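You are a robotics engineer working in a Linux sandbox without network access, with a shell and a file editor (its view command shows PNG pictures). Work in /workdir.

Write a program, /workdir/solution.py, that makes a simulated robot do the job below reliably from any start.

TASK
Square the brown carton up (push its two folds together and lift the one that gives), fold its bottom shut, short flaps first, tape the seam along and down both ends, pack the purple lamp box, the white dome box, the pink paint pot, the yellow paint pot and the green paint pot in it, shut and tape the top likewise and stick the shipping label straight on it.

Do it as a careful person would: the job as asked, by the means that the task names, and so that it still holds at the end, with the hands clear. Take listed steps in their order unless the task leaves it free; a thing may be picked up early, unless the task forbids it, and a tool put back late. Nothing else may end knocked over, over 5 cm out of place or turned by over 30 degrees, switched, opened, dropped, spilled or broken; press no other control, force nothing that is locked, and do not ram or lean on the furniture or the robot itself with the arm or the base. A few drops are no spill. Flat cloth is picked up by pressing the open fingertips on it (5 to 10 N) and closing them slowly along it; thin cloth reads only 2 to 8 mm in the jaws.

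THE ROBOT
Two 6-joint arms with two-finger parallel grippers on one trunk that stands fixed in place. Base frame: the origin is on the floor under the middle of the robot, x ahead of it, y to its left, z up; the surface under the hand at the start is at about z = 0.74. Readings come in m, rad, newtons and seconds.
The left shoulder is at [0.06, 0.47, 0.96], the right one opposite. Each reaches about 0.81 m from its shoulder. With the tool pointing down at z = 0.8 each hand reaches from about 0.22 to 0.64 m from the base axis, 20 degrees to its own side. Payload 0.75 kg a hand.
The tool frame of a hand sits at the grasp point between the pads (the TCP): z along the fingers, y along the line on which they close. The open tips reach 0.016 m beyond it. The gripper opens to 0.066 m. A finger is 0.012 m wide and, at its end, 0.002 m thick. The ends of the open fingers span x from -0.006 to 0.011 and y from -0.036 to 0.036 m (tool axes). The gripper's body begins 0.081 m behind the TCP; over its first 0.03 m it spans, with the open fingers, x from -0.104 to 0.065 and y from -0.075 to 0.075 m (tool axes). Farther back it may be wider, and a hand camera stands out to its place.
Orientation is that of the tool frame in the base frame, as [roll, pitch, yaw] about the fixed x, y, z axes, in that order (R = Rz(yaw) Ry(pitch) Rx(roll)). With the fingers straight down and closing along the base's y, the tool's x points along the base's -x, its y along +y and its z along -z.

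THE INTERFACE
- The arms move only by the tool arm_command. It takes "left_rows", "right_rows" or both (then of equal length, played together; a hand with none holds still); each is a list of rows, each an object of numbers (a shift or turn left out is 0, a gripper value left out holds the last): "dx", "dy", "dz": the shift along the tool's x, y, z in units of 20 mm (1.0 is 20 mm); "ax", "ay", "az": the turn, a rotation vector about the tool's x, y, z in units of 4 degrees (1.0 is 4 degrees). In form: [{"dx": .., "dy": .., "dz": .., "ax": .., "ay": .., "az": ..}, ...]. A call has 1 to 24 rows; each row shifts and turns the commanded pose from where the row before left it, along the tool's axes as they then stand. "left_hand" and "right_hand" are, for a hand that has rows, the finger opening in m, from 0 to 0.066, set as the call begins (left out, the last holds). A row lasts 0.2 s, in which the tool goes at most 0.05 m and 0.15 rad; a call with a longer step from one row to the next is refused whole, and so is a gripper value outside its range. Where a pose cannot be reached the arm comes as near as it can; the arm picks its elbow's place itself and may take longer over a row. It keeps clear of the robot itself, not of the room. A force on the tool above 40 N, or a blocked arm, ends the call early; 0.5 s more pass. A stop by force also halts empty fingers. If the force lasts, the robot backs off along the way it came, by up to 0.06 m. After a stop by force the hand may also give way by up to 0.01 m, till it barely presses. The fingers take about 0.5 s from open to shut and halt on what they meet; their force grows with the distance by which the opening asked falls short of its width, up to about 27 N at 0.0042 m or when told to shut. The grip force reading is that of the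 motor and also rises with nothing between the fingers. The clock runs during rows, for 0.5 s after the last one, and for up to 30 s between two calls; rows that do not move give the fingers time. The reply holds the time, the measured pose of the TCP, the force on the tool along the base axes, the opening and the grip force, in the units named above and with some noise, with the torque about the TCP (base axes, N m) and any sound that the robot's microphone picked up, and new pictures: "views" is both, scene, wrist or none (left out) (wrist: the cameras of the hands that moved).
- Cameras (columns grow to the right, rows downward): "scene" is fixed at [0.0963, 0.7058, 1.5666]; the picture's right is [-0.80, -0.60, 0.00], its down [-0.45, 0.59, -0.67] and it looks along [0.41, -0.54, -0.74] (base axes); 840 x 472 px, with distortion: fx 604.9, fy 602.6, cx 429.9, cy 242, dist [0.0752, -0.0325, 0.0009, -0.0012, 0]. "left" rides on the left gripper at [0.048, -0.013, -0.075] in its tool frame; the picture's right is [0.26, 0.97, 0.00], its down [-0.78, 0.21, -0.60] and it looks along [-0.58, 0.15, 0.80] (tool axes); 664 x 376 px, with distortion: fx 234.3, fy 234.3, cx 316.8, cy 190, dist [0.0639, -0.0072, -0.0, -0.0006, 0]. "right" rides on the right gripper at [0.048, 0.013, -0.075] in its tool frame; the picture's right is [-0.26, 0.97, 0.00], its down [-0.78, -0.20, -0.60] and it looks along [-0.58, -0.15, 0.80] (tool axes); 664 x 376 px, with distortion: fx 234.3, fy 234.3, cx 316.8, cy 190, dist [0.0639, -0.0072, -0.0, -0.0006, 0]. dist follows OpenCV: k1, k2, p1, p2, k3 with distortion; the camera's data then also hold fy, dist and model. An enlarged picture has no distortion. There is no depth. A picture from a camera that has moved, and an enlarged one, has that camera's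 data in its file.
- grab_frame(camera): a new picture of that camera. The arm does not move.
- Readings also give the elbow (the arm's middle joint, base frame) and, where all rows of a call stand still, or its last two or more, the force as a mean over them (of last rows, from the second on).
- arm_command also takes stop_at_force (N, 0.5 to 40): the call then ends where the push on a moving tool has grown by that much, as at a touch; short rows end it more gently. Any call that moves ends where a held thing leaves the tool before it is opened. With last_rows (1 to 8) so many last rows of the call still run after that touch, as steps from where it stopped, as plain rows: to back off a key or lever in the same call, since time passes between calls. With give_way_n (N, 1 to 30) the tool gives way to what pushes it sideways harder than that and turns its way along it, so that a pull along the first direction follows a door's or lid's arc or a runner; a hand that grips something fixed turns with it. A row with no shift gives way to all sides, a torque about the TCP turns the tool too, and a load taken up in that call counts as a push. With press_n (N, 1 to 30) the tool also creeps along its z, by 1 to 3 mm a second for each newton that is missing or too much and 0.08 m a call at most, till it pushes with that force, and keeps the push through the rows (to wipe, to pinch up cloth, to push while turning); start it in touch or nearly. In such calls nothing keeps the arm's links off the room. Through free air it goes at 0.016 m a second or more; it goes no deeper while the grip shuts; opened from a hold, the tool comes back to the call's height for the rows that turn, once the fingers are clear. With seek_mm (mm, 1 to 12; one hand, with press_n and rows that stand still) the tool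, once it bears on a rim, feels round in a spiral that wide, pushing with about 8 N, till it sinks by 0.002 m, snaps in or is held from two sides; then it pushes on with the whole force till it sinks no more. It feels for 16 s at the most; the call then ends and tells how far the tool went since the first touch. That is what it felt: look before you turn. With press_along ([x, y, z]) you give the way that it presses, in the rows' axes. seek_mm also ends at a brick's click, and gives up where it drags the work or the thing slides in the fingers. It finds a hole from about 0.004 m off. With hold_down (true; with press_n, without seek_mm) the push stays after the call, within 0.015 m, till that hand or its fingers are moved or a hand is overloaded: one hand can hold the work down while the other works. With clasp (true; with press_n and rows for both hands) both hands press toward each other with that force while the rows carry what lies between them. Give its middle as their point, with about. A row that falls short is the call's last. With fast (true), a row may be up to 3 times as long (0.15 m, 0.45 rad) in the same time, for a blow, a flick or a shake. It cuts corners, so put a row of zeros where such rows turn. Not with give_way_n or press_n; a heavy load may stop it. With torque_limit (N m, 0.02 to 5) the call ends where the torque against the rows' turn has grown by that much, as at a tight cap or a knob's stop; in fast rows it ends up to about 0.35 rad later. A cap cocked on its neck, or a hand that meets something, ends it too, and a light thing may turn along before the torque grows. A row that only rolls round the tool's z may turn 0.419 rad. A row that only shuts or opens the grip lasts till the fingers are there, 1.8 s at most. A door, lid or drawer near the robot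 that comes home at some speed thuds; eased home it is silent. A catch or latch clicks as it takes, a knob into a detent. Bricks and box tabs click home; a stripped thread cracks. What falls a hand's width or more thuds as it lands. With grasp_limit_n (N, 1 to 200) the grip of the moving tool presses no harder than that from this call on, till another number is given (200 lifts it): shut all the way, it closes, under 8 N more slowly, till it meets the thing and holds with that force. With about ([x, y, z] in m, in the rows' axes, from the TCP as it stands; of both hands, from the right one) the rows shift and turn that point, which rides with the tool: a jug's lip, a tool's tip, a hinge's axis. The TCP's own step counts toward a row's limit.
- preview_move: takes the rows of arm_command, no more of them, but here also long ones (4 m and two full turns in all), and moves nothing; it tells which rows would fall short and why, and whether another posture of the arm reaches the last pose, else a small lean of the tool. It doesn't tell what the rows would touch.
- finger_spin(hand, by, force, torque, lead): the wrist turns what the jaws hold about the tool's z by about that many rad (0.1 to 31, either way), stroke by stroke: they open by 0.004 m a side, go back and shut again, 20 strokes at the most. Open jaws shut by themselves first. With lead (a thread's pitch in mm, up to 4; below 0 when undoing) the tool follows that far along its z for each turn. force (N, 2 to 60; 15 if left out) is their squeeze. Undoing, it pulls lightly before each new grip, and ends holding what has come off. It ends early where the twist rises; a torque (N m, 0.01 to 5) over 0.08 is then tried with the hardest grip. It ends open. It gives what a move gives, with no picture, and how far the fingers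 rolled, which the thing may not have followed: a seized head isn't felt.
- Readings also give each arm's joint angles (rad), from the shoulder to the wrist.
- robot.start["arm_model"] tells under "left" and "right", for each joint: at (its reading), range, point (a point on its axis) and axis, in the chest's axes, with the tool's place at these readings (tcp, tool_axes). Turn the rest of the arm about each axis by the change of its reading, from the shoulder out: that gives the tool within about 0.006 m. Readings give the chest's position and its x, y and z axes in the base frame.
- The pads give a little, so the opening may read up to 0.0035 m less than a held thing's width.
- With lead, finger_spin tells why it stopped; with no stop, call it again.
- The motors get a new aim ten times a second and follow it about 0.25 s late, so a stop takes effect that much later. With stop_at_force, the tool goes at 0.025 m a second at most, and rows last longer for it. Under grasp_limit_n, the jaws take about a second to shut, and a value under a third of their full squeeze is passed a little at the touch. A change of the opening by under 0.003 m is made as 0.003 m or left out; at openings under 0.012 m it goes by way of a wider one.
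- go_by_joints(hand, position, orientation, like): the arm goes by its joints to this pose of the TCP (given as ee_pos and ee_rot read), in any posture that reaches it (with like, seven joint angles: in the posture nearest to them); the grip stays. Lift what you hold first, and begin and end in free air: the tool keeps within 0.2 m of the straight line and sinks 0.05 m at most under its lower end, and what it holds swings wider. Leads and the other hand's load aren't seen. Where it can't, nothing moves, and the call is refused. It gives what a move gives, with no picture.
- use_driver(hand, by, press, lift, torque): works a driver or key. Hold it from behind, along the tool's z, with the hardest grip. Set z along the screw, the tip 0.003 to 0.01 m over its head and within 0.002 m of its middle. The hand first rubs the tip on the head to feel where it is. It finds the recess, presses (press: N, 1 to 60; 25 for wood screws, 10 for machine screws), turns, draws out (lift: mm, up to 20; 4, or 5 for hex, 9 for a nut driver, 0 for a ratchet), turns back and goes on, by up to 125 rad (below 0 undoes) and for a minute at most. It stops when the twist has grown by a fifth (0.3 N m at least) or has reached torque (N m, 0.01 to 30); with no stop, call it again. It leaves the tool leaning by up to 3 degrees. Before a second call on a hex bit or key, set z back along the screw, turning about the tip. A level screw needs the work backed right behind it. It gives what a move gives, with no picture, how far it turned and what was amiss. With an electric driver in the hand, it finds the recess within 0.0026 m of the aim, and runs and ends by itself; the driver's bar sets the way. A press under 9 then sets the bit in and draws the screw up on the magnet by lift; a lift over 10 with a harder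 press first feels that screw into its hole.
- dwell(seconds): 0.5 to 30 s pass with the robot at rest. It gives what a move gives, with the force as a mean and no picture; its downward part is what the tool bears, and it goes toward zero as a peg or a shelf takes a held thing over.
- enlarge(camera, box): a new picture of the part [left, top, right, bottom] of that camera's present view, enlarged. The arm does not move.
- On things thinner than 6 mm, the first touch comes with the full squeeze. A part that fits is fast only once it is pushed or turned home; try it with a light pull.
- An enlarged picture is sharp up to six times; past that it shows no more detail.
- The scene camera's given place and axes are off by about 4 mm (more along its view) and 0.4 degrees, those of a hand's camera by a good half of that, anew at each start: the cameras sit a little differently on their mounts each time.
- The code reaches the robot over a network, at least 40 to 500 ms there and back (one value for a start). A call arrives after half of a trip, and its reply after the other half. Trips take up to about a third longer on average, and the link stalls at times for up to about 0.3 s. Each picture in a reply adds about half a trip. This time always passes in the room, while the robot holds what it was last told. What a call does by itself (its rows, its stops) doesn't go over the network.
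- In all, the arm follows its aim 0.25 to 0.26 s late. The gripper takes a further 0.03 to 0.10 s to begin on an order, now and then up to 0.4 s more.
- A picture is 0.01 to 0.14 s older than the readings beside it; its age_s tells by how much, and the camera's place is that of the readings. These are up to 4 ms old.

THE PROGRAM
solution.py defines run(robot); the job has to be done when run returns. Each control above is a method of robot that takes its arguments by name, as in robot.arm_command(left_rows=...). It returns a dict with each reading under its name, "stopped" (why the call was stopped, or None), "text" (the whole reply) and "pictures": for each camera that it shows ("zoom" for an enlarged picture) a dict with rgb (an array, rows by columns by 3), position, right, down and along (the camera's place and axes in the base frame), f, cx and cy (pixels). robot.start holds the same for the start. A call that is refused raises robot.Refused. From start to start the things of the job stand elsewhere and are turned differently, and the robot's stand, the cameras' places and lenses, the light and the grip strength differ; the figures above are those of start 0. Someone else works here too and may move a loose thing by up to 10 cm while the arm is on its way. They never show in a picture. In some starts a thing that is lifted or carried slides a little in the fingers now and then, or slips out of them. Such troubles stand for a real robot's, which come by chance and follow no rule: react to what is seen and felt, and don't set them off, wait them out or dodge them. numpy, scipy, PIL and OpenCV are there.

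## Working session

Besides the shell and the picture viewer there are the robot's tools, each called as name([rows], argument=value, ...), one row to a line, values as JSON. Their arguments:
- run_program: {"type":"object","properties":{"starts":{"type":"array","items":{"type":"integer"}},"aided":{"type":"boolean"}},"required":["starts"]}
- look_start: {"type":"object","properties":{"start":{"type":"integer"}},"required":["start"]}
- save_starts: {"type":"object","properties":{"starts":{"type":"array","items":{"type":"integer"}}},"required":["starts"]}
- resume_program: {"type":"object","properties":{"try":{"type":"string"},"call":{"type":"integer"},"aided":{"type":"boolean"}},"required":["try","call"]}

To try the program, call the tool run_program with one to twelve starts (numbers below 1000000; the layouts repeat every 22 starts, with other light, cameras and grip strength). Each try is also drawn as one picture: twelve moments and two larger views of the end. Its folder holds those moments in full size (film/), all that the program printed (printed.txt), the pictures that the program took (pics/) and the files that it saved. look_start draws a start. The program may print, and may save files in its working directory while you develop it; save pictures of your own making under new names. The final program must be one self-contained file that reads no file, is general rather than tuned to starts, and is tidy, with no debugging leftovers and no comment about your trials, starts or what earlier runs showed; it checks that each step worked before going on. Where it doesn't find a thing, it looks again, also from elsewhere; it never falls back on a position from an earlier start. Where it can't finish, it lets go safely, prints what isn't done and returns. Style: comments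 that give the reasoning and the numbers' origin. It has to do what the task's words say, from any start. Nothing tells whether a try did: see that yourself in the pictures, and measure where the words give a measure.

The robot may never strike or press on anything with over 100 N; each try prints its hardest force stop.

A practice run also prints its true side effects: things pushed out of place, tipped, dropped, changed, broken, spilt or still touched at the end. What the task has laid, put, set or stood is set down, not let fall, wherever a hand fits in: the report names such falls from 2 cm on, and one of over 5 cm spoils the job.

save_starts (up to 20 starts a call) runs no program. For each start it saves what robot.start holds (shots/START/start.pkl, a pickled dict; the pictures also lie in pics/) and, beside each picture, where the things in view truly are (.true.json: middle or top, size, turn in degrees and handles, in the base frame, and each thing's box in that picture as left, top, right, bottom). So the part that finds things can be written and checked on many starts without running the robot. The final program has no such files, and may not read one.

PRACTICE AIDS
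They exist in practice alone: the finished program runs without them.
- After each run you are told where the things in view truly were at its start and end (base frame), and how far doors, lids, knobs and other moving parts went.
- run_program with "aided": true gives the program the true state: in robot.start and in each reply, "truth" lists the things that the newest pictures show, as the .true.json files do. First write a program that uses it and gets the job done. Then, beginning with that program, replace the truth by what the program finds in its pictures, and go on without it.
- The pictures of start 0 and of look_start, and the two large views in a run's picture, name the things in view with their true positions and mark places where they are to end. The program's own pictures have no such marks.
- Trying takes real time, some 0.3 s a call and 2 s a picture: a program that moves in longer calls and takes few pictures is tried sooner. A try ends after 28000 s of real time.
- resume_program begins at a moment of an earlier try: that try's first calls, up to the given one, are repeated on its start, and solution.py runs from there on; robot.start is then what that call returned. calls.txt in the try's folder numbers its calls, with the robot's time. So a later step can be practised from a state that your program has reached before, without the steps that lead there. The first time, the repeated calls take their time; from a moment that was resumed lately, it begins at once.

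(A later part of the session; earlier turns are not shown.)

```bash
cd /workdir; cat src/c_carton.py src/d_calib.py; cat dev/dv.py dev/dry.py dev/last.sh
```

```text
# ------------------------------------------------------- the carton's shape
# Measured on enlarged pictures of the flat carton. Its frame sits in the middle of the inner face
# of the "front" wall, the long one that lies on the table at first: x runs along that wall to the
# left, y across the tube to the "back" wall, z from the bottom flaps to the top flaps.

LONG, WIDE, BOARD = 0.24, 0.17, 0.004
HALF_LONG_WALL, HALF_SHORT_WALL, FLAP, SLOT = 0.051, 0.047, 0.085, 0.003
FLAT = 2.0                        # degrees that the flat carton stands open
WALLS = ("front", "left", "back", "right")
LYING = np.c_[Y, Z, X]            # the frame's axes as the carton lies at first, turned straight


class Slab:
    """A box: its frame and half sizes."""

    def __init__(self, pose, half, name=""):
        self.pose, self.half, self.name = pose, np.array(half, float), name

    def corners(self):
        return self.pose(np.array([[i, j, k] for i in (-1, 1) for j in (-1, 1) for k in (-1, 1)]) * self.half)

    def crossed(self, eye, points, grow=0.0):
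        """Whether the sight lines from the eye to the points pass through the box."""
        o = (eye - self.pose.p) @ self.pose.R
        d = (points - eye) @ self.pose.R
        d = np.where(np.abs(d) < 1e-9, 1e-9, d)
        a, b = (-self.half - grow - o) / d, (self.half + grow - o) / d
        enter, leave = np.minimum(a, b).max(1), np.maximum(a, b).min(1)
        return (enter < leave) & (enter < 1) & (leave > 0)

    def distance(self, points):
        return np.linalg.norm(np.maximum(np.abs((points - self.pose.p) @ self.pose.R) - self.half, 0), axis=1)


class Carton:
    """The carton's place, how far it stands open, and how far each flap is folded in (degrees)."""

    def __init__(self, pose, opened=FLAT, flaps=None):
        self.pose, self.opened = pose, opened
        self.flaps = {(wall, end): 0.0 for wall in WALLS for end in (-1, 1)}
        self.flaps.update(flaps or {})

    def wall(self, name):
        """A wall's frame (x along it, y inward, z up the tube), half length and half height."""
        a = np.radians(self.opened)
        side = vec(-np.cos(a), np.sin(a), 0)
        start, along, length = {
            "front": (-X * LONG / 2, X, LONG), "left": (X * LONG / 2, side, WIDE),
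            "back": (X * LONG / 2 + side * WIDE, -X, LONG), "right": (-X * LONG / 2 + side * WIDE, -side, WIDE)}[name]
        inward = np.cross(Z, along)
        frame = Pose(start + along * length / 2 - inward * BOARD / 2, np.c_[along, inward, Z])
        return self.pose * frame, length / 2, HALF_LONG_WALL if length == LONG else HALF_SHORT_WALL

    def flap(self, name, end):
        """A flap's frame on its crease (z out along the flap, y inward) and half its length."""
        frame, half, height = self.wall(name)
        tilt = turn(X, -self.flaps[name, end])
        return frame * Pose(Z * end * height, tilt if end > 0 else turn(Y, 180) @ tilt), half - SLOT

    def slabs(self):
        found = []
        for name in WALLS:
            frame, half, height = self.wall(name)
            found.append(Slab(frame, (half, BOARD / 2, height), (name, 0)))
            for end in (-1, 1):
                frame, half = self.flap(name, end)
                found.append(Slab(frame * Pose(Z * FLAP / 2), (half, BOARD / 2, FLAP / 2), (name, end)))
        return found


def flat_carton(x, y, yaw):
    """The flat carton with the middle of its outline at x, y."""
    R = rot_z(yaw) @ LYING
    return Carton(Pose(vec(x, y, TABLE + BOARD) + R[:, 0] * WIDE / 2, R))


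# ------------------------------------------------------------------ colours

def brownness(rgb):
    """Near 1 on card in any light, near 0 or below on the grey table and the black robot."""
    c = np.asarray(rgb, np.float32)
    r, g, b = c[..., 0], c[..., 1], c[..., 2]
    # Card reads about (170, 130, 85): half its red is missing in blue, and green lies midway.
    tint = (r - b) / (r + 20)
    return tint / 0.42


def card_mask(rgb):
    c = np.asarray(rgb, np.float32)
    r, g, b = c[..., 0], c[..., 1], c[..., 2]
    share = (g - b) / np.maximum(r - b, 1)
    return (brownness(rgb) > 0.5) & (share > 0.3) & (share < 0.8) & (r > 45)


# --------------------------------------------------------- self-calibration
# The joints read up to 7 degrees off, which puts a fingertip 25 mm from where it is believed. The
# errors are constant through a run, so they can be found from a few pictures of a known shape:
# the flat carton's outline.

def flat_outline():
    """Points round the flat carton's upper face, and the outward direction at each, in its frame."""
    points, outward = [], []
    slabs = {slab.name: slab for slab in Carton(Pose()).slabs()}
    for (wall, end), slab in slabs.items():
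        if wall not in ("back", "left"):
            continue
        hx, hy, hz = slab.half
        fold = 1 if wall == "back" else -1            # which end of this wall is a fold of the outline
        edges = [((fold * hx, -hy, 0.004 - hz), (fold * hx, -hy, hz - 0.004), fold * X)] if end == 0 else [
            ((fold * end * hx, -hy, 0.004 - hz), (fold * end * hx, -hy, hz - 0.004), fold * end * X),
            ((0.004 - hx, -hy, hz), (hx - 0.004, -hy, hz), Z)]
        for a, b, out in edges:
            count = int(np.linalg.norm(np.subtract(a, b)) / 0.006)
            points += list(slab.pose(np.linspace(a, b, count)))
            outward += [slab.pose.R @ out] * count
    return np.array(points), np.array(outward)


def find_flat_carton(view):
    """Slide a rectangle of the flat carton's size over a plan of the card-coloured pixels."""
    cell, x_range, y_range = 0.005, (0.1, 0.8), (-0.5, 0.5)
    plan, _ = view.plan(card_mask(view.rgb).astype(np.float32), TABLE + 0.012, x_range, y_range, cell)
    offsets = np.arange(-54, 55) * cell
    u, v = np.meshgrid(offsets, offsets, indexing="ij")
    best = (-1, 0, 0, 0)
    for yaw in np.radians(np.arange(-60, 61, 3)):
        along, across = np.abs(v * np.cos(yaw) - u * np.sin(yaw)), np.abs(u * np.cos(yaw) + v * np.sin(yaw))
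        inner = (along < 0.205) & (across < 0.135)
        rim = (along < 0.225) & (across < 0.155) & ~inner
        score = cv2.filter2D(plan, -1, ((inner - 1.5 * rim) / inner.sum()).astype(np.float32), borderType=cv2.BORDER_CONSTANT)
        i, j = np.unravel_index(score.argmax(), score.shape)
        best = max(best, (score[i, j], x_range[0] + i * cell, y_range[0] + j * cell, yaw))
    return np.array(best[1:]) if best[0] > 0.55 else None


def edge_normals(view, points, outward, along):
    uv = view.project(points)
    t = view.project(points + along * 1e-3) - uv
    n = np.c_[t[:, 1], -t[:, 0]] / np.maximum(np.linalg.norm(t, axis=1), 1e-9)[:, None]
    return uv, n * np.sign(((view.project(points + outward * 1e-3) - uv) * n).sum(1))[:, None]


def match_outline(view, points, outward, reach):
    """Look across the outline, up to `reach` pixels, for where the lit card ends."""
    if not hasattr(view, "red"):
        view.red = gaussian_filter(view.rgb[..., 0].astype(np.float32), 0.6)
        view.brown = gaussian_filter(brownness(view.rgb), 0.7)
    uv, n = edge_normals(view, points, outward, np.cross(outward, Z))
    s = np.arange(-reach - 4, reach + 4.01, 0.25 if reach < 10 else 0.5)
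    k = int(round(1 / (s[1] - s[0])))
    line = uv[:, None] + s[None, :, None] * n[:, None]
    red, brown = view.sample(view.red, line), view.sample(view.brown, line)
    middle = slice(4 * k, -4 * k)
    drop = np.nan_to_num((red[:, 3 * k:-5 * k] - red[:, 5 * k:-3 * k]) / (red[:, 2 * k:-6 * k] + 10))
    beyond_red, beyond = red[:, 8 * k:], brown[:, 8 * k:]
    # Card inside and no card outside; and not black outside either, which would be a finger.
    drop[~((brown[:, 2 * k:-6 * k] > 0.6) & (beyond < 0.45) & (beyond_red > 0.24 * red[:, 2 * k:-6 * k]))] = 0
    best = drop.argmax(1)
    good = (drop.max(1) > 0.12) & ~hidden_by_fingers(view, uv)
    return good, uv + s[middle][best][:, None] * n, n


def hidden_by_fingers(view, uv):
    return np.zeros(len(uv), bool)


def calibration_postures(rig, hand, middle):
    """Postures that show the carton to the hand's camera, with the wrist bent and rolled differently."""
    side = -SENSE[hand]
    found = []
    for x, y, z, roll in ((0.30, 0.20, 1.08, 0), (0.50, 0.22, 1.02, 40), (0.48, 0.30, 0.93, -10),
                          (0.40, 0.14, 1.00, -50), (0.30, 0.16, 0.94, 20), (0.30, 0.32, 1.00, 70)):
        p = vec(x, side * y + 0.5 * middle[1], z)
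        sight = unit(middle - p)
        # The fingers leave the picture clear about 20 degrees off their own direction.
        R = turn(sight, side * roll) @ axes_zx(sight, SHOULDER[hand] * [1, 1, 0] - p * [1, 1, 0] - Z * 0.2) @ turn(Y, 20)
        q = (postures(hand, Pose(p, R)) or [None])[0]
        if q is not None and rig.arms[hand].slack(q) > 0.1 and q[4] > 0.15:
            found.append(q)
    return found


def fit_errors(rig, views, place):
    """Fit joint offsets, camera mounts and the carton's place to the outline in all the views."""
    points, outward = flat_outline()
    # How far each unknown is expected to be off: from the job's description, joints from experience.
    spread = np.r_[np.tile(np.r_[np.radians([2, 0.7, 0.7, 4, 2, 4]), [0.002] * 3, [0.004] * 3], 2),
                   [0.004, 0.004, 0.007], [0.007] * 3, [0.05, 0.05, 0.3]]

    def unpack(x):
        x = x * spread
        for i, hand in enumerate(HANDS):
            part = x[12 * i:12 * i + 12]
            rig.arms[hand].offset, rig.arms[hand].mount = part[:6], Pose(part[6:9], from_rotvec(part[9:]))
        rig.scene_fix = Pose(x[24:27], from_rotvec(x[27:30]))
        for view in views:
            arm = rig.arms.get(view.hand)
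            view.pose = (forward(view.hand, view.read + arm.offset) * view.in_tool * arm.mount if arm
                         else view.given * rig.scene_fix)
        return flat_carton(*(place + x[30:]))

    x = np.zeros(len(spread))
    for reach in (45, 30, 18, 10, 5, 3, 3):
        carton = unpack(x)
        matches = [match_outline(view, carton.pose(points), outward @ carton.pose.R.T, reach if view.hand else min(reach, 14) + 2)
                   for view in views]

        def misses(x):
            world = unpack(x).pose(points)
            # Neighbouring points err alike, so each counts as if it were 3 pixels uncertain.
            return np.concatenate([((view.project(world[good]) - found[good]) * n[good]).sum(1) / 3
                                   for view, (good, found, n) in zip(views, matches)])

        scale = max(reach / 15, 0.25)
        for _ in range(2):
            weight = 1 / np.sqrt(1 + (misses(x) / scale) ** 2) / max(1, reach / 8)
            x = least_squares(lambda x: np.r_[misses(x) * weight, x], x, method="lm", max_nfev=120).x
    carton = unpack(x)
    world = carton.pose(points)
    shares = [np.sum(np.abs(((view.project(world) - found) * n).sum(1)[good]) < 1.2) / len(points)
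              for view, (good, found, n) in zip(views, matches)]
    return carton, shares, np.median(np.abs(misses(x))) * 3
# development helpers: loads the source parts into one namespace
import glob, os, pickle, builtins, time, json
for _f in sorted(glob.glob('/workdir/src/*.py')): exec(compile(open(_f).read(),_f,'exec'))
np.set_printoptions(precision=4,suppress=True,linewidth=200)
def log(*a):
    with open('log.txt','a') as f: builtins.print(*a,file=f)
SHORT={'brown carton':'C'}
class DevRig(Rig):
    T={}
    def __init__(s,robot,state=None):
        s.T={}; s.n=0; s.track=[]
        for t in robot.start.get('truth') or []: s.T[t['name']]=t
        if state:
            st=pickle.load(open(state,'rb')); s.__dict__.update(st); s.robot=robot
        else: Rig.__init__(s,robot)
    def call(s,name,**a):
        r=Rig.call(s,name,**a); s.n+=1
        for t in r.get('truth') or []: t['n']=s.n; s.T[t['name']]=t
        if 'left_ee_pos' in r:
            extra=[l for l in r['text'].split('\n') if not l.startswith(('left_','right_','clock','chest','left joints','right joints'))]
            if extra or r['stopped']: log('   call',s.n,r['stopped'],extra)
        return r
    def save(s,name):
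        d={k:v for k,v in s.__dict__.items() if k!='robot'}; d['reply']={k:v for k,v in s.reply.items() if k!='pictures'}
        os.makedirs('/workdir/st',exist_ok=True)
        pickle.dump(d,open(f'/workdir/st/{name}.pkl','wb')); pickle.dump(d,open(f'{name}.pkl','wb')); log('SAVED',name,'after call',s.n,os.getcwd()); builtins.print('SAVED',name,s.n)
    def rep(s,tag='',hands=HANDS):
        o=f"[{tag}] n={s.n} t={s.reply['clock']}"
        for h in hands:
            p=s.at(h); a=s.arms[h].aim
            o+=f"\n   {h[0]} p={np.round(p.p,3)} e={np.round((p.p-a.p)*1000).astype(int)} a={np.round(np.degrees(rotvec(p.R@a.R.T)),1)} F={np.round(s.reply[h+'_force']).astype(int)} w={s.reply[h+'_width']} eq={np.round(np.degrees(s.joints(h)-s.arms[h].q),1)} q={np.round(s.joints(h),2)}"
        log(o)
    def car(s,tag=''):
        o=f'   CARTON {tag} n={s.n}:'
        t=s.T.get('brown carton')
        if t: o+=f"{'' if t.get('n')==s.n else ' (old)'} c={t['centre']} yaw={t['yaw']} tilt={t['tilt']}"
        for n,t in sorted(s.T.items(),key=lambda kv:kv[0].split()[-2:][::-1]+[kv[0]]):
            if 'now' in t and t.get('n')==s.n:
                w=n.split()[2:]; o+=f" {w[0][0].upper()}{w[1][0]}={t['now']:.0f}"
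        log(o)
def loadview(path):
    c=json.load(open(path.replace('.png','.json'))); c['rgb']=cv2.imread(path)[:,:,::-1].copy(); return c
def show(ims,cols=2,scale=1.0,out='/workdir/v/m1.png'):
    h=max(i.shape[0] for i in ims); w=max(i.shape[1] for i in ims); rows=(len(ims)+cols-1)//cols
    M=np.zeros((h*rows,w*cols,3),np.uint8)
    for k,i in enumerate(ims): M[k//cols*h:k//cols*h+i.shape[0],k%cols*w:k%cols*w+i.shape[1]]=i
    cv2.imwrite(out,cv2.resize(M,None,fx=scale,fy=scale,interpolation=cv2.INTER_AREA)[:,:,::-1])
def dots(im,uv,col=(0,255,0),r=1):
    for p in uv:
        if np.all(np.abs(p)<3000): cv2.circle(im,(int(round(p[0]*4)),int(round(p[1]*4))),int(r*4),col,-1,cv2.LINE_AA,2)
    return im
def tipped(p,R,tip=(0.004,0,0.016)): return Pose(np.array(p,float)-R@np.array(tip,float),R)
def snap(g,c=(0.47,0.03,0.83),r=(0.2,0.27,0.12)):
    if not hasattr(g,'sv'): g.sv=View(loadview(sorted(glob.glob('pics/000_scene.png') or glob.glob('/workdir/runs/008_start11/pics/000_scene.png'))[0]))
    uv=g.sv.project(Slab(Pose(c),r).corners()); lo=np.maximum(uv.min(0),0); hi=np.minimum(uv.max(0),g.sv.size-1)
    return g.view_of('scene',g.call('enlarge',camera='scene',box=[int(x) for x in (*lo,*hi)])['pictures']['zoom'])
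def gunlog(g,tag=''):
    t=g.T['red tape gun']; p=g.at('right').inv()
    c=p(t['centre']); h=p(t['handles'][0])
    log(f"   GUN {tag} n={g.n}/{t['n']} c={t['centre']} yaw={t['yaw']} tilt={t['tilt']} in tool: c={np.round(c*1000)} h={np.round(h*1000)} w={g.opening('right')} ff={g.reply['right_finger_force']} F={np.round(g.reply['right_force'],1)} T={g.reply['right_wrist_torque']}",[k for k in t if k not in('name','centre','size','yaw','tilt','foot_top_z','handles','n')])
TIPC=vec(0.0045,0,0.016)
def touch(point,R,push,opening=0.0,depth=0.0):
    "tool pose whose tip's foremost corner touches the plane through point (push = direction into it)"
    push=unit(push); back=0.0055*abs(R[:,0]@push)+(opening/2+0.002)*abs(R[:,1]@push)
    return Pose(np.array(point,float)+push*(depth-back)-R@TIPC,R)
def tcarton(g):
    "centre frame of the tube from the truth: x along long wall, z toward top flaps"
    T={k[13:]:v for k,v in g.T.items() if k.startswith('brown carton ') and v.get('n')==g.n and 'pivot' in v}
    return T
def parts(g):
    for k,v in sorted(tcarton(g).items()): log('      ',k,v['centre'],v['axis'],v['now'])
def reach(hand,*poses):
    for P in poses: builtins.print(hand,np.round(P.p,3),np.round(P.R[:,2],2),[np.round(q,2) for q in postures(hand,P)])
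def swing(hand,a,b,point,n=12,arc=0.0):
    "wrist joints go straight from a to b while the tool-fixed point goes straight"
    pa,pb=forward(hand,a)(point),forward(hand,b)(point); out=[]; q=a.copy()
    for t in np.arange(1,n+1)/n:
        q=np.r_[q[:3],(a+(b-a)*t)[3:]]; goal=pa+(pb-pa)*t+Z*arc*np.sin(np.pi*t)
        for _ in range(8):
            P,ax,pt=chain(hand,q); p=P(point); J=np.cross(ax[:3],p-pt[:3]).T
            q[:3]+=np.clip(np.linalg.solve(J,goal-p),-0.2,0.2)
        out.append(q.copy())
    return out

def settle(g,hand,n=2):
    arm=g.arms[hand]
    for _ in range(n):
        arm.trim=arm.trim+(arm.q-g.joints(hand))*0.9; g.play({hand:[arm.q]*2})
# runs solution.py's moves with no robot, to catch unreachable poses
import sys,os; sys.path.insert(0,'/workdir/dev'); sys.path.insert(0,'/workdir'); os.makedirs('/tmp/dry',exist_ok=True); os.chdir('/tmp/dry')
import dv
from dv import *
class R: start={'pictures':{}}
def call(s,name,**a):
    for k in ('left_rows','right_rows'):
        for r in a.get(k,[]):
            assert np.linalg.norm([r.get('dx',0),r.get('dy',0),r.get('dz',0)])*0.02<0.05 and np.linalg.norm([r.get('ax',0),r.get('ay',0),r.get('az',0)])*4<8.59,('row too long',s.n,r)
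    s.n+=1; s.reply['stopped']=None; return s.reply
DevRig.call=call; DevRig.save=lambda s,n:print('save',n,{h:np.round(s.arms[h].q,2) for h in HANDS}); DevRig.look=lambda *a,**k:None
dv.snap=lambda *a,**k:None; dv.gunlog=lambda *a,**k:None
import solution; solution.run(R()); print('dry ok')
#!/bin/bash
# usage: last.sh [cols] [scale]  : shows the log and a montage of the newest run
cd /workdir; R=$(ls -d runs/* | tail -1); echo $R $(date +%T); cat $R/log.txt | cut -c1-${W:-170}
F=$(ls $R/pics/*.png 2>/dev/null | grep -v /000_); rm -f v/m1.png; [ -n "$F" ] && python3 dev/mont.py v/m1.png ${1:-3} ${2:-0.6} $F
```

```bash
cd /workdir; cat dev/e_stand.py dev/e_flaps.py dev/e_gun.py; echo ------; cat solution.py; cat dev/lay.py; cat dev/mont.py; ls runs | tail -5
```

```text
import sys; sys.path.insert(0,'/workdir/dev')
from dv import *
C0=Pose([0.483,-0.003,0.829],LYING)
C1=Pose([0.41,-0.02,0.876],np.c_[Y,X,-Z])
az=np.radians(38)
GR=tipped([-0.025,0.087,-0.108],axes_zy([np.sin(az),0,np.cos(az)],Y))
def shortflap(C,end,side,ang,r,lean,depth=0.0,w=0.0):
    # side=+1: the wall at +x of the carton frame
    out=C.R[:,0]*side; up=C.R[:,2]*end; a=np.radians(ang)
    along=up*np.cos(a)-out*np.sin(a); n=out*np.cos(a)+up*np.sin(a)
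    p=C.p+out*0.122+up*0.047+along*r+n*0.002
    l=np.radians(lean); R=axes_zx(-up*np.cos(l)-out*np.sin(l),out-up*0.01)
    return touch(p,R,-n,w,depth)
def carry():
    return [C0.shifted([0,0,0.09])*GR]+[Pose(C0.p+(C1.p-C0.p)*t*[1,1,0]+[0,0,0.09],turn(Y,90*t)@LYING)*GR for t in (0.25,0.5,0.75,1)]
def run(robot):
    g=DevRig(robot,'/workdir/st/sq91.pkl')
    g.move(right=g.right.aim.shifted([0,-0.06,0.08]))
    P=C0*GR
    g.move(right=(P*Pose([0,0,-0.07])).shifted([0,0,0.14]),by_joints=True,widths={'right':0.04})
    g.move(right=[P*Pose([0,0,-0.06]),P]); g.grip('right',0.0); g.rep('pinch',['right']); g.car()
    g.move(right=carry()[0].shifted([0,0,0.02]),speed=0.1); g.rep('lifted',['right']); g.car(); g.move(right=swing('right',g.right.q,g.right.solve(C1.shifted([0,0,0.04])*GR),GR.inv().p,arc=0.025),speed=0.1,spin=25); g.rep('turned',['right']); g.car(); parts(g)
    g.move(right=C1.shifted([0,0,-0.001])*GR,speed=0.05); g.rep('down',['right']); g.car()
    g.grip('right',0.04); g.car(); g.move(right=g.right.aim*Pose([0,0,-0.07])); g.car(); parts(g); snap(g,(0.44,0,0.88)); g.save('stood')
    L=lambda a,l,r=0.06: shortflap(C1,-1,1,a,r,l); Rr=lambda a,l,r=0.06: shortflap(C1,-1,-1,a,r,l)
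    g.move(right=g.right.aim.shifted([0,-0.12,0.02]))
    g.move(L(-5,50).shifted([0,0.04,0.03]),Rr(-5,50).shifted([0,-0.04,0.03]),by_joints=True,widths={'left':0,'right':0})
    g.move(L(-5,50),Rr(-5,50)); g.rep(); g.car()
    for a,l in ((15,50),(40,50),(65,45),(90,40),(110,35),(130,30)):
        g.move(L(a,l),Rr(a,l),speed=0.06); g.rep(str(a)); g.car()
    snap(g,(0.44,0,0.88)); g.call('dwell',seconds=15); g.rep('held'); g.car()
    g.move([L(100,35),L(60,45)],[Rr(100,35),Rr(60,45)],speed=0.05); g.rep(); g.car(); parts(g); snap(g,(0.44,0,0.88)); g.save('short')
import sys; sys.path.insert(0,'/workdir/dev')
from dv import *
C1=Pose([0.411,-0.018,0.876],np.c_[Y,X,-Z])
C2=Pose([0.41,-0.02,0.876],turn(Z,-90)@C1.R)
az=np.radians(38)
GR=tipped([-0.0,0.087,-0.108],axes_zy([np.sin(az),0,np.cos(az)],-Y))
def shortflap(C,end,side,ang,r,lean,depth=0.0,w=0.0,flip=1):
    out=C.R[:,0]*side; up=C.R[:,2]*end; a=np.radians(ang)
    along=up*np.cos(a)-out*np.sin(a); n=out*np.cos(a)+up*np.sin(a)
    p=C.p+out*0.122+up*0.047+along*r+n*0.002
    l=np.radians(lean); R=axes_zx(-up*np.cos(l)-out*np.sin(l),flip*out)
    return touch(p,R,-n,w,depth)
def longflap(C,end,side,ang,r,lean,depth=0.0,w=0.0):
    out=Y*side; up=Z; a=np.radians(ang)
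    along=up*np.cos(a)-out*np.sin(a); n=out*np.cos(a)+up*np.sin(a)
    p=C.p+out*0.087+up*0.051+along*r+n*0.002
    l=np.radians(lean); R=axes_zx(-up*np.cos(l)-out*np.sin(l),out-up*0.01)
    return touch(p,R,-n,w,depth)
Rh=axes_zx(turn(Y,-25)@-Z,-X)
hold=lambda z,x=-0.09,w=0.066: touch(C2.p+[x,0,0.053+z],Rh,-Z,0)
def run(robot):
    g=DevRig(robot,'/workdir/runs/032_start11/short.pkl')
    L=lambda a,l,r=0.05: shortflap(C1,-1,1,a,r,l,flip=-1); Rr=lambda a,l,r=0.05: shortflap(C1,-1,-1,a,r,l,flip=-1)
    g.move(g.left.aim.shifted([0,0.1,0.1]),g.right.aim.shifted([0,-0.1,0.1]))
    g.move(L(60,35).shifted([0,0.08,0.08]),Rr(60,35).shifted([0,-0.08,0.08]),by_joints=True,spin=36)
    g.move(L(60,35),Rr(60,35))
    for a,l in ((80,30),(105,25),(125,20),(140,10),(152,5)):
        g.move(L(a,l),Rr(a,l),speed=0.06); g.rep(str(a)); g.car()
    snap(g,(0.44,0,0.88)); g.call('dwell',seconds=15); g.rep('held'); g.car()
    g.move([L(130,15),L(100,30),L(70,35)],[Rr(130,15),Rr(100,30),Rr(70,35)],speed=0.05); g.rep(); g.car(); snap(g,(0.44,0,0.88)); g.save('short2')
    g.move(g.left.aim.shifted([0,0.05,0.1]),g.right.aim.shifted([0,-0.05,0.1]))
    g.move(left=g.left.aim.shifted([0,0.15,0]))
    g.move(right=C1*GR*Pose([0,0,-0.06]),by_joints=True,widths={'right':0.04})
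    g.move(right=C1*GR); g.grip('right',0); g.car()
    g.move(right=[Pose(C1.p+[0,0,0.012],turn(Z,-a)@C1.R)*GR for a in range(0,91,15)]+[C2.shifted([0,0,-0.001])*GR],speed=0.1,spin=25)
    g.grip('right',0.04); g.move(right=g.right.aim*Pose([0,0,-0.07])); g.car()
    L=lambda a,l,r=0.06: longflap(C2,-1,1,a,r,l); Rr=lambda a,l,r=0.06: longflap(C2,-1,-1,a,r,l)
    g.move(right=g.right.aim.shifted([0,-0.08,0.02]))
    g.move(L(-5,50).shifted([0,0.04,0.03]),Rr(-5,50).shifted([0,-0.04,0.03]),by_joints=True,widths={'left':0,'right':0})
    g.move(L(-5,50),Rr(-5,50)); g.car(); g.save('yawed')
    for a,l in ((15,50),(30,50),(45,50),(70,50),(99,50)):
        g.move(L(a,l),Rr(a,l),speed=0.06); g.rep(str(a)); g.car()
        if abs(g.reply['left_force'][1])>25: return
    snap(g,(0.44,0,0.88)); g.call('dwell',seconds=15); g.rep('held'); g.car()
    g.move([L(70,50),L(30,50),L(20,50).shifted([0,0.03,0.06])],[Rr(70,50),Rr(30,50),Rr(20,50).shifted([0,-0.12,0.06])],speed=0.05); g.car(); snap(g,(0.44,0,0.88)); g.save('roof')
    g.move(left=hold(0.1),by_joints=True,widths={'left':0.066}); g.car()
    for z in (0.04,0.02,0.0,-0.012):
        g.move(left=hold(z),speed=0.05); g.rep(str(z),['left']); g.car()
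    snap(g,(0.44,0,0.88)); g.save('held')
import sys; sys.path.insert(0,'/workdir/dev')
from dv import *
from e_flaps import C2,hold
G0=Pose([0.559,-0.336,0.769],turn(Z,10))
H=tipped([-0.029,-0.017,-0.010],turn(Y,-18)@axes_zy(-Z,Y),(0.0045,0,0.016))
ROLLER=vec(0.141,-0.054,0)
def gunp(x,z,phi,y=-0.02):
    f=np.radians(phi); Xg=vec(np.cos(f),0,np.sin(f)); R=np.c_[Xg,np.cross(-Y,Xg),-Y]
    return Pose(vec(x,y,z)-R@ROLLER,R)
def gun(*a,**k): return gunp(*a,**k)*H
def run(robot):
    g=DevRig(robot,'/workdir/runs/041_start11/held.pkl')
    grip=G0*H
    g.move(right=postures('right',grip*Pose([0,0,-0.2]))[0],by_joints=True,widths={'right':0.05})
    g.move(right=[grip*Pose([0,0,-0.1]),grip],speed=0.08); g.grip('right',0.0); gunlog(g,'shut')
    g.move(right=grip.shifted([0,0,0.07]),speed=0.05,hold=2); gunlog(g)
    g.move(right=grip.shifted([-0.05,0,0.22]),speed=0.08); gunlog(g)
    q=postures('right',gun(0.5,0.99,-75))[0]
    g.move(right=swing('right',g.right.q,q,H.inv().p),speed=0.08,spin=20); gunlog(g); g.rep(); snap(g,(0.44,0,0.95),(0.2,0.2,0.15)); g.save('gunup')
    for z in (0.955,0.945,0.935,0.927):
        g.move(right=gun(0.5,z,-75),speed=0.03,hold=2); g.rep('press',['right']); gunlog(g); g.car()
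    snap(g,(0.46,0,0.95),(0.12,0.12,0.08)); g.save('gunpress')
    for x in (0.48,0.45,0.42):
        g.move(right=gun(x,z,-75),speed=0.03,hold=2); g.rep('roll',['right']); gunlog(g); g.car()
    snap(g,(0.46,0,0.95),(0.12,0.12,0.08)); g.look('right'); g.look('left'); g.save('gunroll')
------
import sys; sys.path.insert(0,'/workdir/dev')
from dv import *
from e_gun import *
def run(robot):
    g=DevRig(robot,'/workdir/runs/042_start11/gunup.pkl'); arm=g.right
    def err(tag):
        m=forward('right',g.read_joints('right')); qc=nearest_posture('right',arm.sent,g.read_joints('right'))
        log(tag,np.round(m.p,4),np.round((arm.sent.p-m.p)*1000),np.round(arm.sent.gap(m),4),np.round(np.degrees(qc-g.read_joints('right')),1),np.round(g.reply['right_force']),g.reply['clock'])
    y=-0.075
    g.right.trim=np.radians([0,-0.6,-0.5,0.3,0.3,0])
    g.move(right=gun(0.5,0.99,-70,y=y))
    for mode in (0,1,2,3):
        try:
            g.move(right=gun(0.54,0.97,-62,y)); g.move(right=[gun(0.556,0.96,-62,y),gun(0.558,0.93,-72,y),gun(0.56,0.89,-90,y)],speed=0.06); err('down %d'%mode)
            if mode==0:
                for k in range(12):
                    arm.trim[1]-=np.radians(0.3); g.play({'right':[arm.q]*5}); err(k)
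                arm.trim[1]+=np.radians(3.6)
            if mode==1: g.move(right=gun(0.553,0.89,-90,y),speed=0.05); err('quick'); g.play({'right':[arm.q]*8}); err('stay')
            if mode==2: g.move(right=gun(0.553,0.89,-90,y),speed=0.005); err('slow')
            if mode==3: g.move(right=gun(0.553,0.89,-90,y),speed=0.03,hold=4); err('as before')
        except Trouble as e: err('stop '+str(e))
        except Exception as e: log(repr(e)); return
import json,glob,sys; sys.path.insert(0,'/workdir/dev')
from dv import *
ims=[]
for s in range(20):
    T={}
    for f in glob.glob(f'shots/{s}/pics/*.true.json'):
        d=json.load(open(f)); d=d['things'] if isinstance(d,dict) and 'things' in d else d
        for t in d: T[t['name']]=t
    im=np.full((300,520,3),255,np.uint8)
    P=lambda p:(int((0.7-p[1])*370),int((0.85-p[0])*370))
    def rect(c,yaw,a,b,col):
        R=rot_z(np.radians(yaw))[:2,:2]; pts=[P(np.array(c[:2])+R@[i*a/2,j*b/2]) for i,j in((1,1),(1,-1),(-1,-1),(-1,1))]
        cv2.polylines(im,[np.array(pts)],True,col,2)
    for x in np.arange(0.2,0.81,0.1): cv2.line(im,P((x,-0.7)),P((x,0.7)),(225,225,225),1)
    for y in np.arange(-0.6,0.61,0.1): cv2.line(im,P((0.1,y)),P((0.85,y)),(225,225,225) if abs(y)>.01 else (150,150,150),1)
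    for n,t in T.items():
        c=t.get('centre')
        if n=='brown carton':
            R=rot_z(np.radians(t['yaw']+90)); rect(np.array(c)-R[:,1]*0.085,t['yaw']+90,0.273,0.41,(170,120,60))
        elif 'pot' in n and 'goal' not in n: cv2.circle(im,P(c),9,{'p':(255,100,160),'y':(220,190,0),'g':(0,150,0)}[n[0]],2)
        elif n=='label feeder': rect(c,t['yaw'],0.12,0.118,(0,0,0))
        elif n=='shipping label': rect(c,t['yaw'],0.076,0.114,(120,120,120))
        elif 'lamp' in n: rect(c,t['yaw'],0.105,0.036,(130,0,200))
        elif 'dome' in n: rect(c,t['yaw'],0.052,0.052,(0,150,200))
        elif 'tape' in n:
            R=rot_z(np.radians(t['yaw'])); rect(np.array(c)+R@[-0.087,-0.017,0],t['yaw'],0.13,0.024,(255,0,0)); cv2.circle(im,P(np.array(c)+R@[0.037,0.009,0]),20,(255,0,0),2); cv2.circle(im,P(np.array(c)+R@[0.1415,-0.05,0]),5,(255,0,0),2)
    cam=json.load(open(f'shots/{s}/pics/000_scene.json'))['position']
    cv2.putText(im,f"{s} cam {np.round(cam,1)}",(5,20),0,0.6,(0,0,0),2); cv2.rectangle(im,(0,0),(519,299),(0,0,0)); ims.append(im)
show(ims,4,0.8)
import sys
from PIL import Image
def mont(files, out, cols=2, scale=1.0):
    ims=[Image.open(f).convert('RGB') for f in files]
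    w=int(max(i.width for i in ims)*scale); h=int(max(i.height for i in ims)*scale)
    rows=(len(ims)+cols-1)//cols
    M=Image.new('RGB',(w*cols,h*rows))
    for k,i in enumerate(ims):
        M.paste(i.resize((int(i.width*scale),int(i.height*scale)),Image.LANCZOS),((k%cols)*w,(k//cols)*h))
    M.save(out)
if __name__=='__main__':
    mont(sys.argv[4:],sys.argv[1],int(sys.argv[2]),float(sys.argv[3]))
044_start11
045_start11
046_start11
047_start11
048_start11
```

```bash
cd /workdir; python3 dev/lay.py; cat shots/11/pics/000_scene.true.json | head -c 5000; echo; cat runs/048_start11/log.txt | head -30; ls runs/044_start11 runs/044_start11/pics runs/042_start11/pics
```

```text
{"time_s": 0.0, "things": [{"name": "brown carton", "centre": [0.48, 0.085, 0.742], "size": [0.24, 0.101, 0.004], "yaw": -90.0, "tilt": 0, "foot_top_z": [0.74, 0.743]}, {"name": "purple lamp box", "centre": [0.445, -0.481, 0.756], "size": [0.105, 0.036, 0.032], "yaw": 147.0, "tilt": 0, "foot_top_z": [0.74, 0.772], "box": [473, 395, 534, 435]}, {"name": "brown carton inside", "top": [0.435, 0.085, 0.828], "size": [0.228, 0.158], "yaw": -90.0}, {"name": "white dome box", "centre": [0.313, -0.424, 0.76], "size": [0.052, 0.052, 0.04], "yaw": 169.0, "tilt": 0, "foot_top_z": [0.74, 0.78], "box": [409, 389, 442, 429]}, {"name": "pink paint pot", "centre": [0.404, 0.252, 0.76], "size": [0.048, 0.048, 0.04], "yaw": 4.0, "tilt": 0, "foot_top_z": [0.74, 0.78], "box": [369, 164, 387, 185]}, {"name": "yellow paint pot", "centre": [0.43, 0.347, 0.76], "size": [0.048, 0.048, 0.04], "yaw": -136.0, "tilt": 0, "foot_top_z": [0.74, 0.78], "box": [370, 144, 386, 163]}, {"name": "green paint pot", "centre": [0.457, 0.494, 0.76], "size": [0.048, 0.048, 0.04], "yaw": -67.0, "tilt": 0, "foot_top_z": [0.74, 0.78], "box":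 [366, 115, 382, 134]}, {"name": "shipping label", "centre": [0.555, 0.34, 0.815], "size": [0.076, 0.114, 0.0], "yaw": -90.0, "tilt": 0, "foot_top_z": [0.814, 0.816], "box": [396, 120, 440, 142]}, {"name": "brown carton back bottom flap", "centre": [0.386, -0.085, 0.752], "handles": [[0.351, -0.124, 0.752]], "moves": "turns", "axis": [0.0, -1.0, 0.0], "pivot": [0.429, -0.085, 0.752], "now": 0.0, "shut_open": [90.0, 0.0], "box": [378, 227, 442, 310]}, {"name": "brown carton left bottom flap", "centre": [0.39, 0.12, 0.749], "handles": [[0.355, 0.093, 0.75]], "moves": "turns", "axis": [0.0, -1.0, 0.03], "pivot": [0.433, 0.12, 0.749], "now": 0.0, "shut_open": [90.0, 0.0], "box": [363, 187, 411, 235]}, {"name": "label feeder", "centre": [0.581, 0.34, 0.777], "size": [0.12, 0.118, 0.075], "yaw": -90.0, "tilt": 0, "foot_top_z": [0.74, 0.815], "box": [402, 116, 452, 164]}, {"name": "brown carton right bottom flap", "centre": [0.39, -0.12, 0.745], "handles": [[0.355, -0.093, 0.744]], "moves": "turns", "axis": [0.0, 1.0, -0.03], "pivot": [0.433, -0.12, 0.745], "now": -0.0, "shut_open": [90.0, 0.0], "box": [407, 299, 442, 311]}, {"name": "brown carton left wall", "centre": [0.48, 0.12, 0.749], "moves": "turns", "axis": [-1.0, 0.0, 0.0], "pivot": [0.48, 0.035, 0.75], "now": 2.0, "shut_open": [90.0, 0.0], "box": [393, 180, 445, 226]}, {"name": "brown carton front bottom flap", "centre": [0.386, 0.085, 0.742], "handles": [[0.351, 0.124, 0.742]], "moves": "turns", "axis": [0.0, 1.0, 0.0], "pivot": [0.429, 0.085, 0.742], "now": 0.0, "shut_open": [90.0, 0.0], "box": [362, 195, 409, 257]}, {"name": "brown carton back wall", "centre": [0.48, -0.085, 0.752], "moves": "turns", "axis": [-1.0, 0.0, 0.0], "pivot": [0.48, -0.205, 0.75], "now": 178.0, "shut_open": [90.0, 0.0], "box": [410, 217, 484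, 300]}, {"name": "brown carton right wall", "centre": [0.48, -0.12, 0.745], "moves": "turns", "axis": [-1.0, 0.0, 0.0], "pivot": [0.48, -0.035, 0.743], "now": 2.0, "shut_open": [90.0, 0.0], "box": [444, 289, 483, 301]}]}
down 0 [ 0.5908 -0.0742  1.0525] [ 0. -0. 21.] [0.0214 2.0667] [-0.1 -0.1 -3.1  0.1  0.6  1.1] [-13.  -4.  -6.] 347.2
0 [ 0.5915 -0.0756  1.0527] [-1.  1. 25.] [0.0246 2.6224] [-0.  -0.4 -2.9  0.4  0.5  0.7] [-9. -3. -5.] 349.0
1 [ 0.5917 -0.0752  1.0589] [-2.  0. 22.] [0.0218 2.2017] [-0.  -1.1 -1.1  0.7 -0.1  0.2] [-9. -3. -6.] 350.8
2 [ 0.5914 -0.0752  1.0597] [-2. -0. 24.] [0.0243 2.5546] [-0.  -1.4 -0.9  0.7 -0.2 -0. ] [-3. -1. -4.] 352.5
3 [ 0.5914 -0.0752  1.0597] [-3. -0. 28.] [0.0277 2.5961] [-0.  -1.7 -0.9  0.7 -0.2  0.3] [ 5.  2. -3.] 354.3
4 [ 0.5914 -0.0752  1.0597] [-3. -1. 31.] [0.0311 2.9632] [-0.  -2.  -0.9  0.7 -0.2  0.2] [-2. -1. -5.] 356.1
5 [ 0.5912 -0.0753  1.0579] [-4. -1. 36.] [0.0363 3.3187] [-0.  -2.3 -1.2  0.7 -0.2  0.5] [ 8.  3. -3.] 357.9
6 [ 0.592  -0.0764  1.0571] [-5.  0. 40.] [0.0404 3.7123] [ 0.1 -2.6 -1.3  0.7 -0.2  0.5] [ 5.  3. -4.] 359.7
7 [ 0.592  -0.0764  1.0571] [-6. -0. 43.] [0.0438 4.0038] [ 0.1 -2.9 -1.3  0.7 -0.2  0.5] [ 3.  2. -5.] 361.5
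8 [ 0.5921 -0.0764  1.0583] [-7. -0. 46.] [0.0461 4.0908] [ 0.1 -3.1 -1.4  0.7 -0.1  0.6] [ 4.  2. -6.] 363.3
9 [ 0.5921 -0.0764  1.0583] [-7. -1. 49.] [0.0494 4.6118] [ 0.1 -3.4 -1.4  0.7 -0.1  0.3] [10.  2. -4.] 365.1
10 [ 0.5919 -0.0765  1.0596] [-8. -1. 51.] [0.0515 4.7948] [ 0.1 -3.6 -1.4  0.7 -0.1  0.3] [ 7.  2. -5.] 366.9
11 [ 0.5916 -0.0766  1.0594] [-8. -1. 54.] [0.055  5.0652] [ 0.1 -3.8 -1.6  0.7 -0.1  0.5] [14.  6. -4.] 368.7
   call 138 stopped in row 4 (right hand): the force on the tool passed its limit at 40 N (the readings are from after the stop); the commanded pose is now the measured one ['stops so far: 1, the hardest at 40 N', 'stopped in row 4 (right hand): the force on the tool passed its limit at 40 N (the readings are from after the stop); the commanded pose is now the measured one']
stop a move was stopped (stopped in row 4 (right hand): the force on the tool passed its limit at 40 N (the readings are from after the stop); the commanded pose is now the measured one) [ 0.5788 -0.0727  0.9672] [0. 0. 0.] [0. 0.] [ 0. -0.  0. -0.  0.  0.] [-7. -2. -4.] 370.2
Refused('row 1 steps farther than a row can; nothing moved')
runs/042_start11/pics:
154_zoom.json
154_zoom.png
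163_zoom.json
163_zoom.png
168_zoom.json
168_zoom.png
173_zoom.json
173_zoom.png
174_right.json
174_right.png
175_left.json
175_left.png

runs/044_start11:
calls.txt
film
film.png
half.pkl
log.txt
pics
printed.txt
solution.py

runs/044_start11/pics:
166_zoom.json
166_zoom.png
173_zoom.json
173_zoom.png
179_zoom.json
179_zoom.png
182_left.json
182_left.png
```

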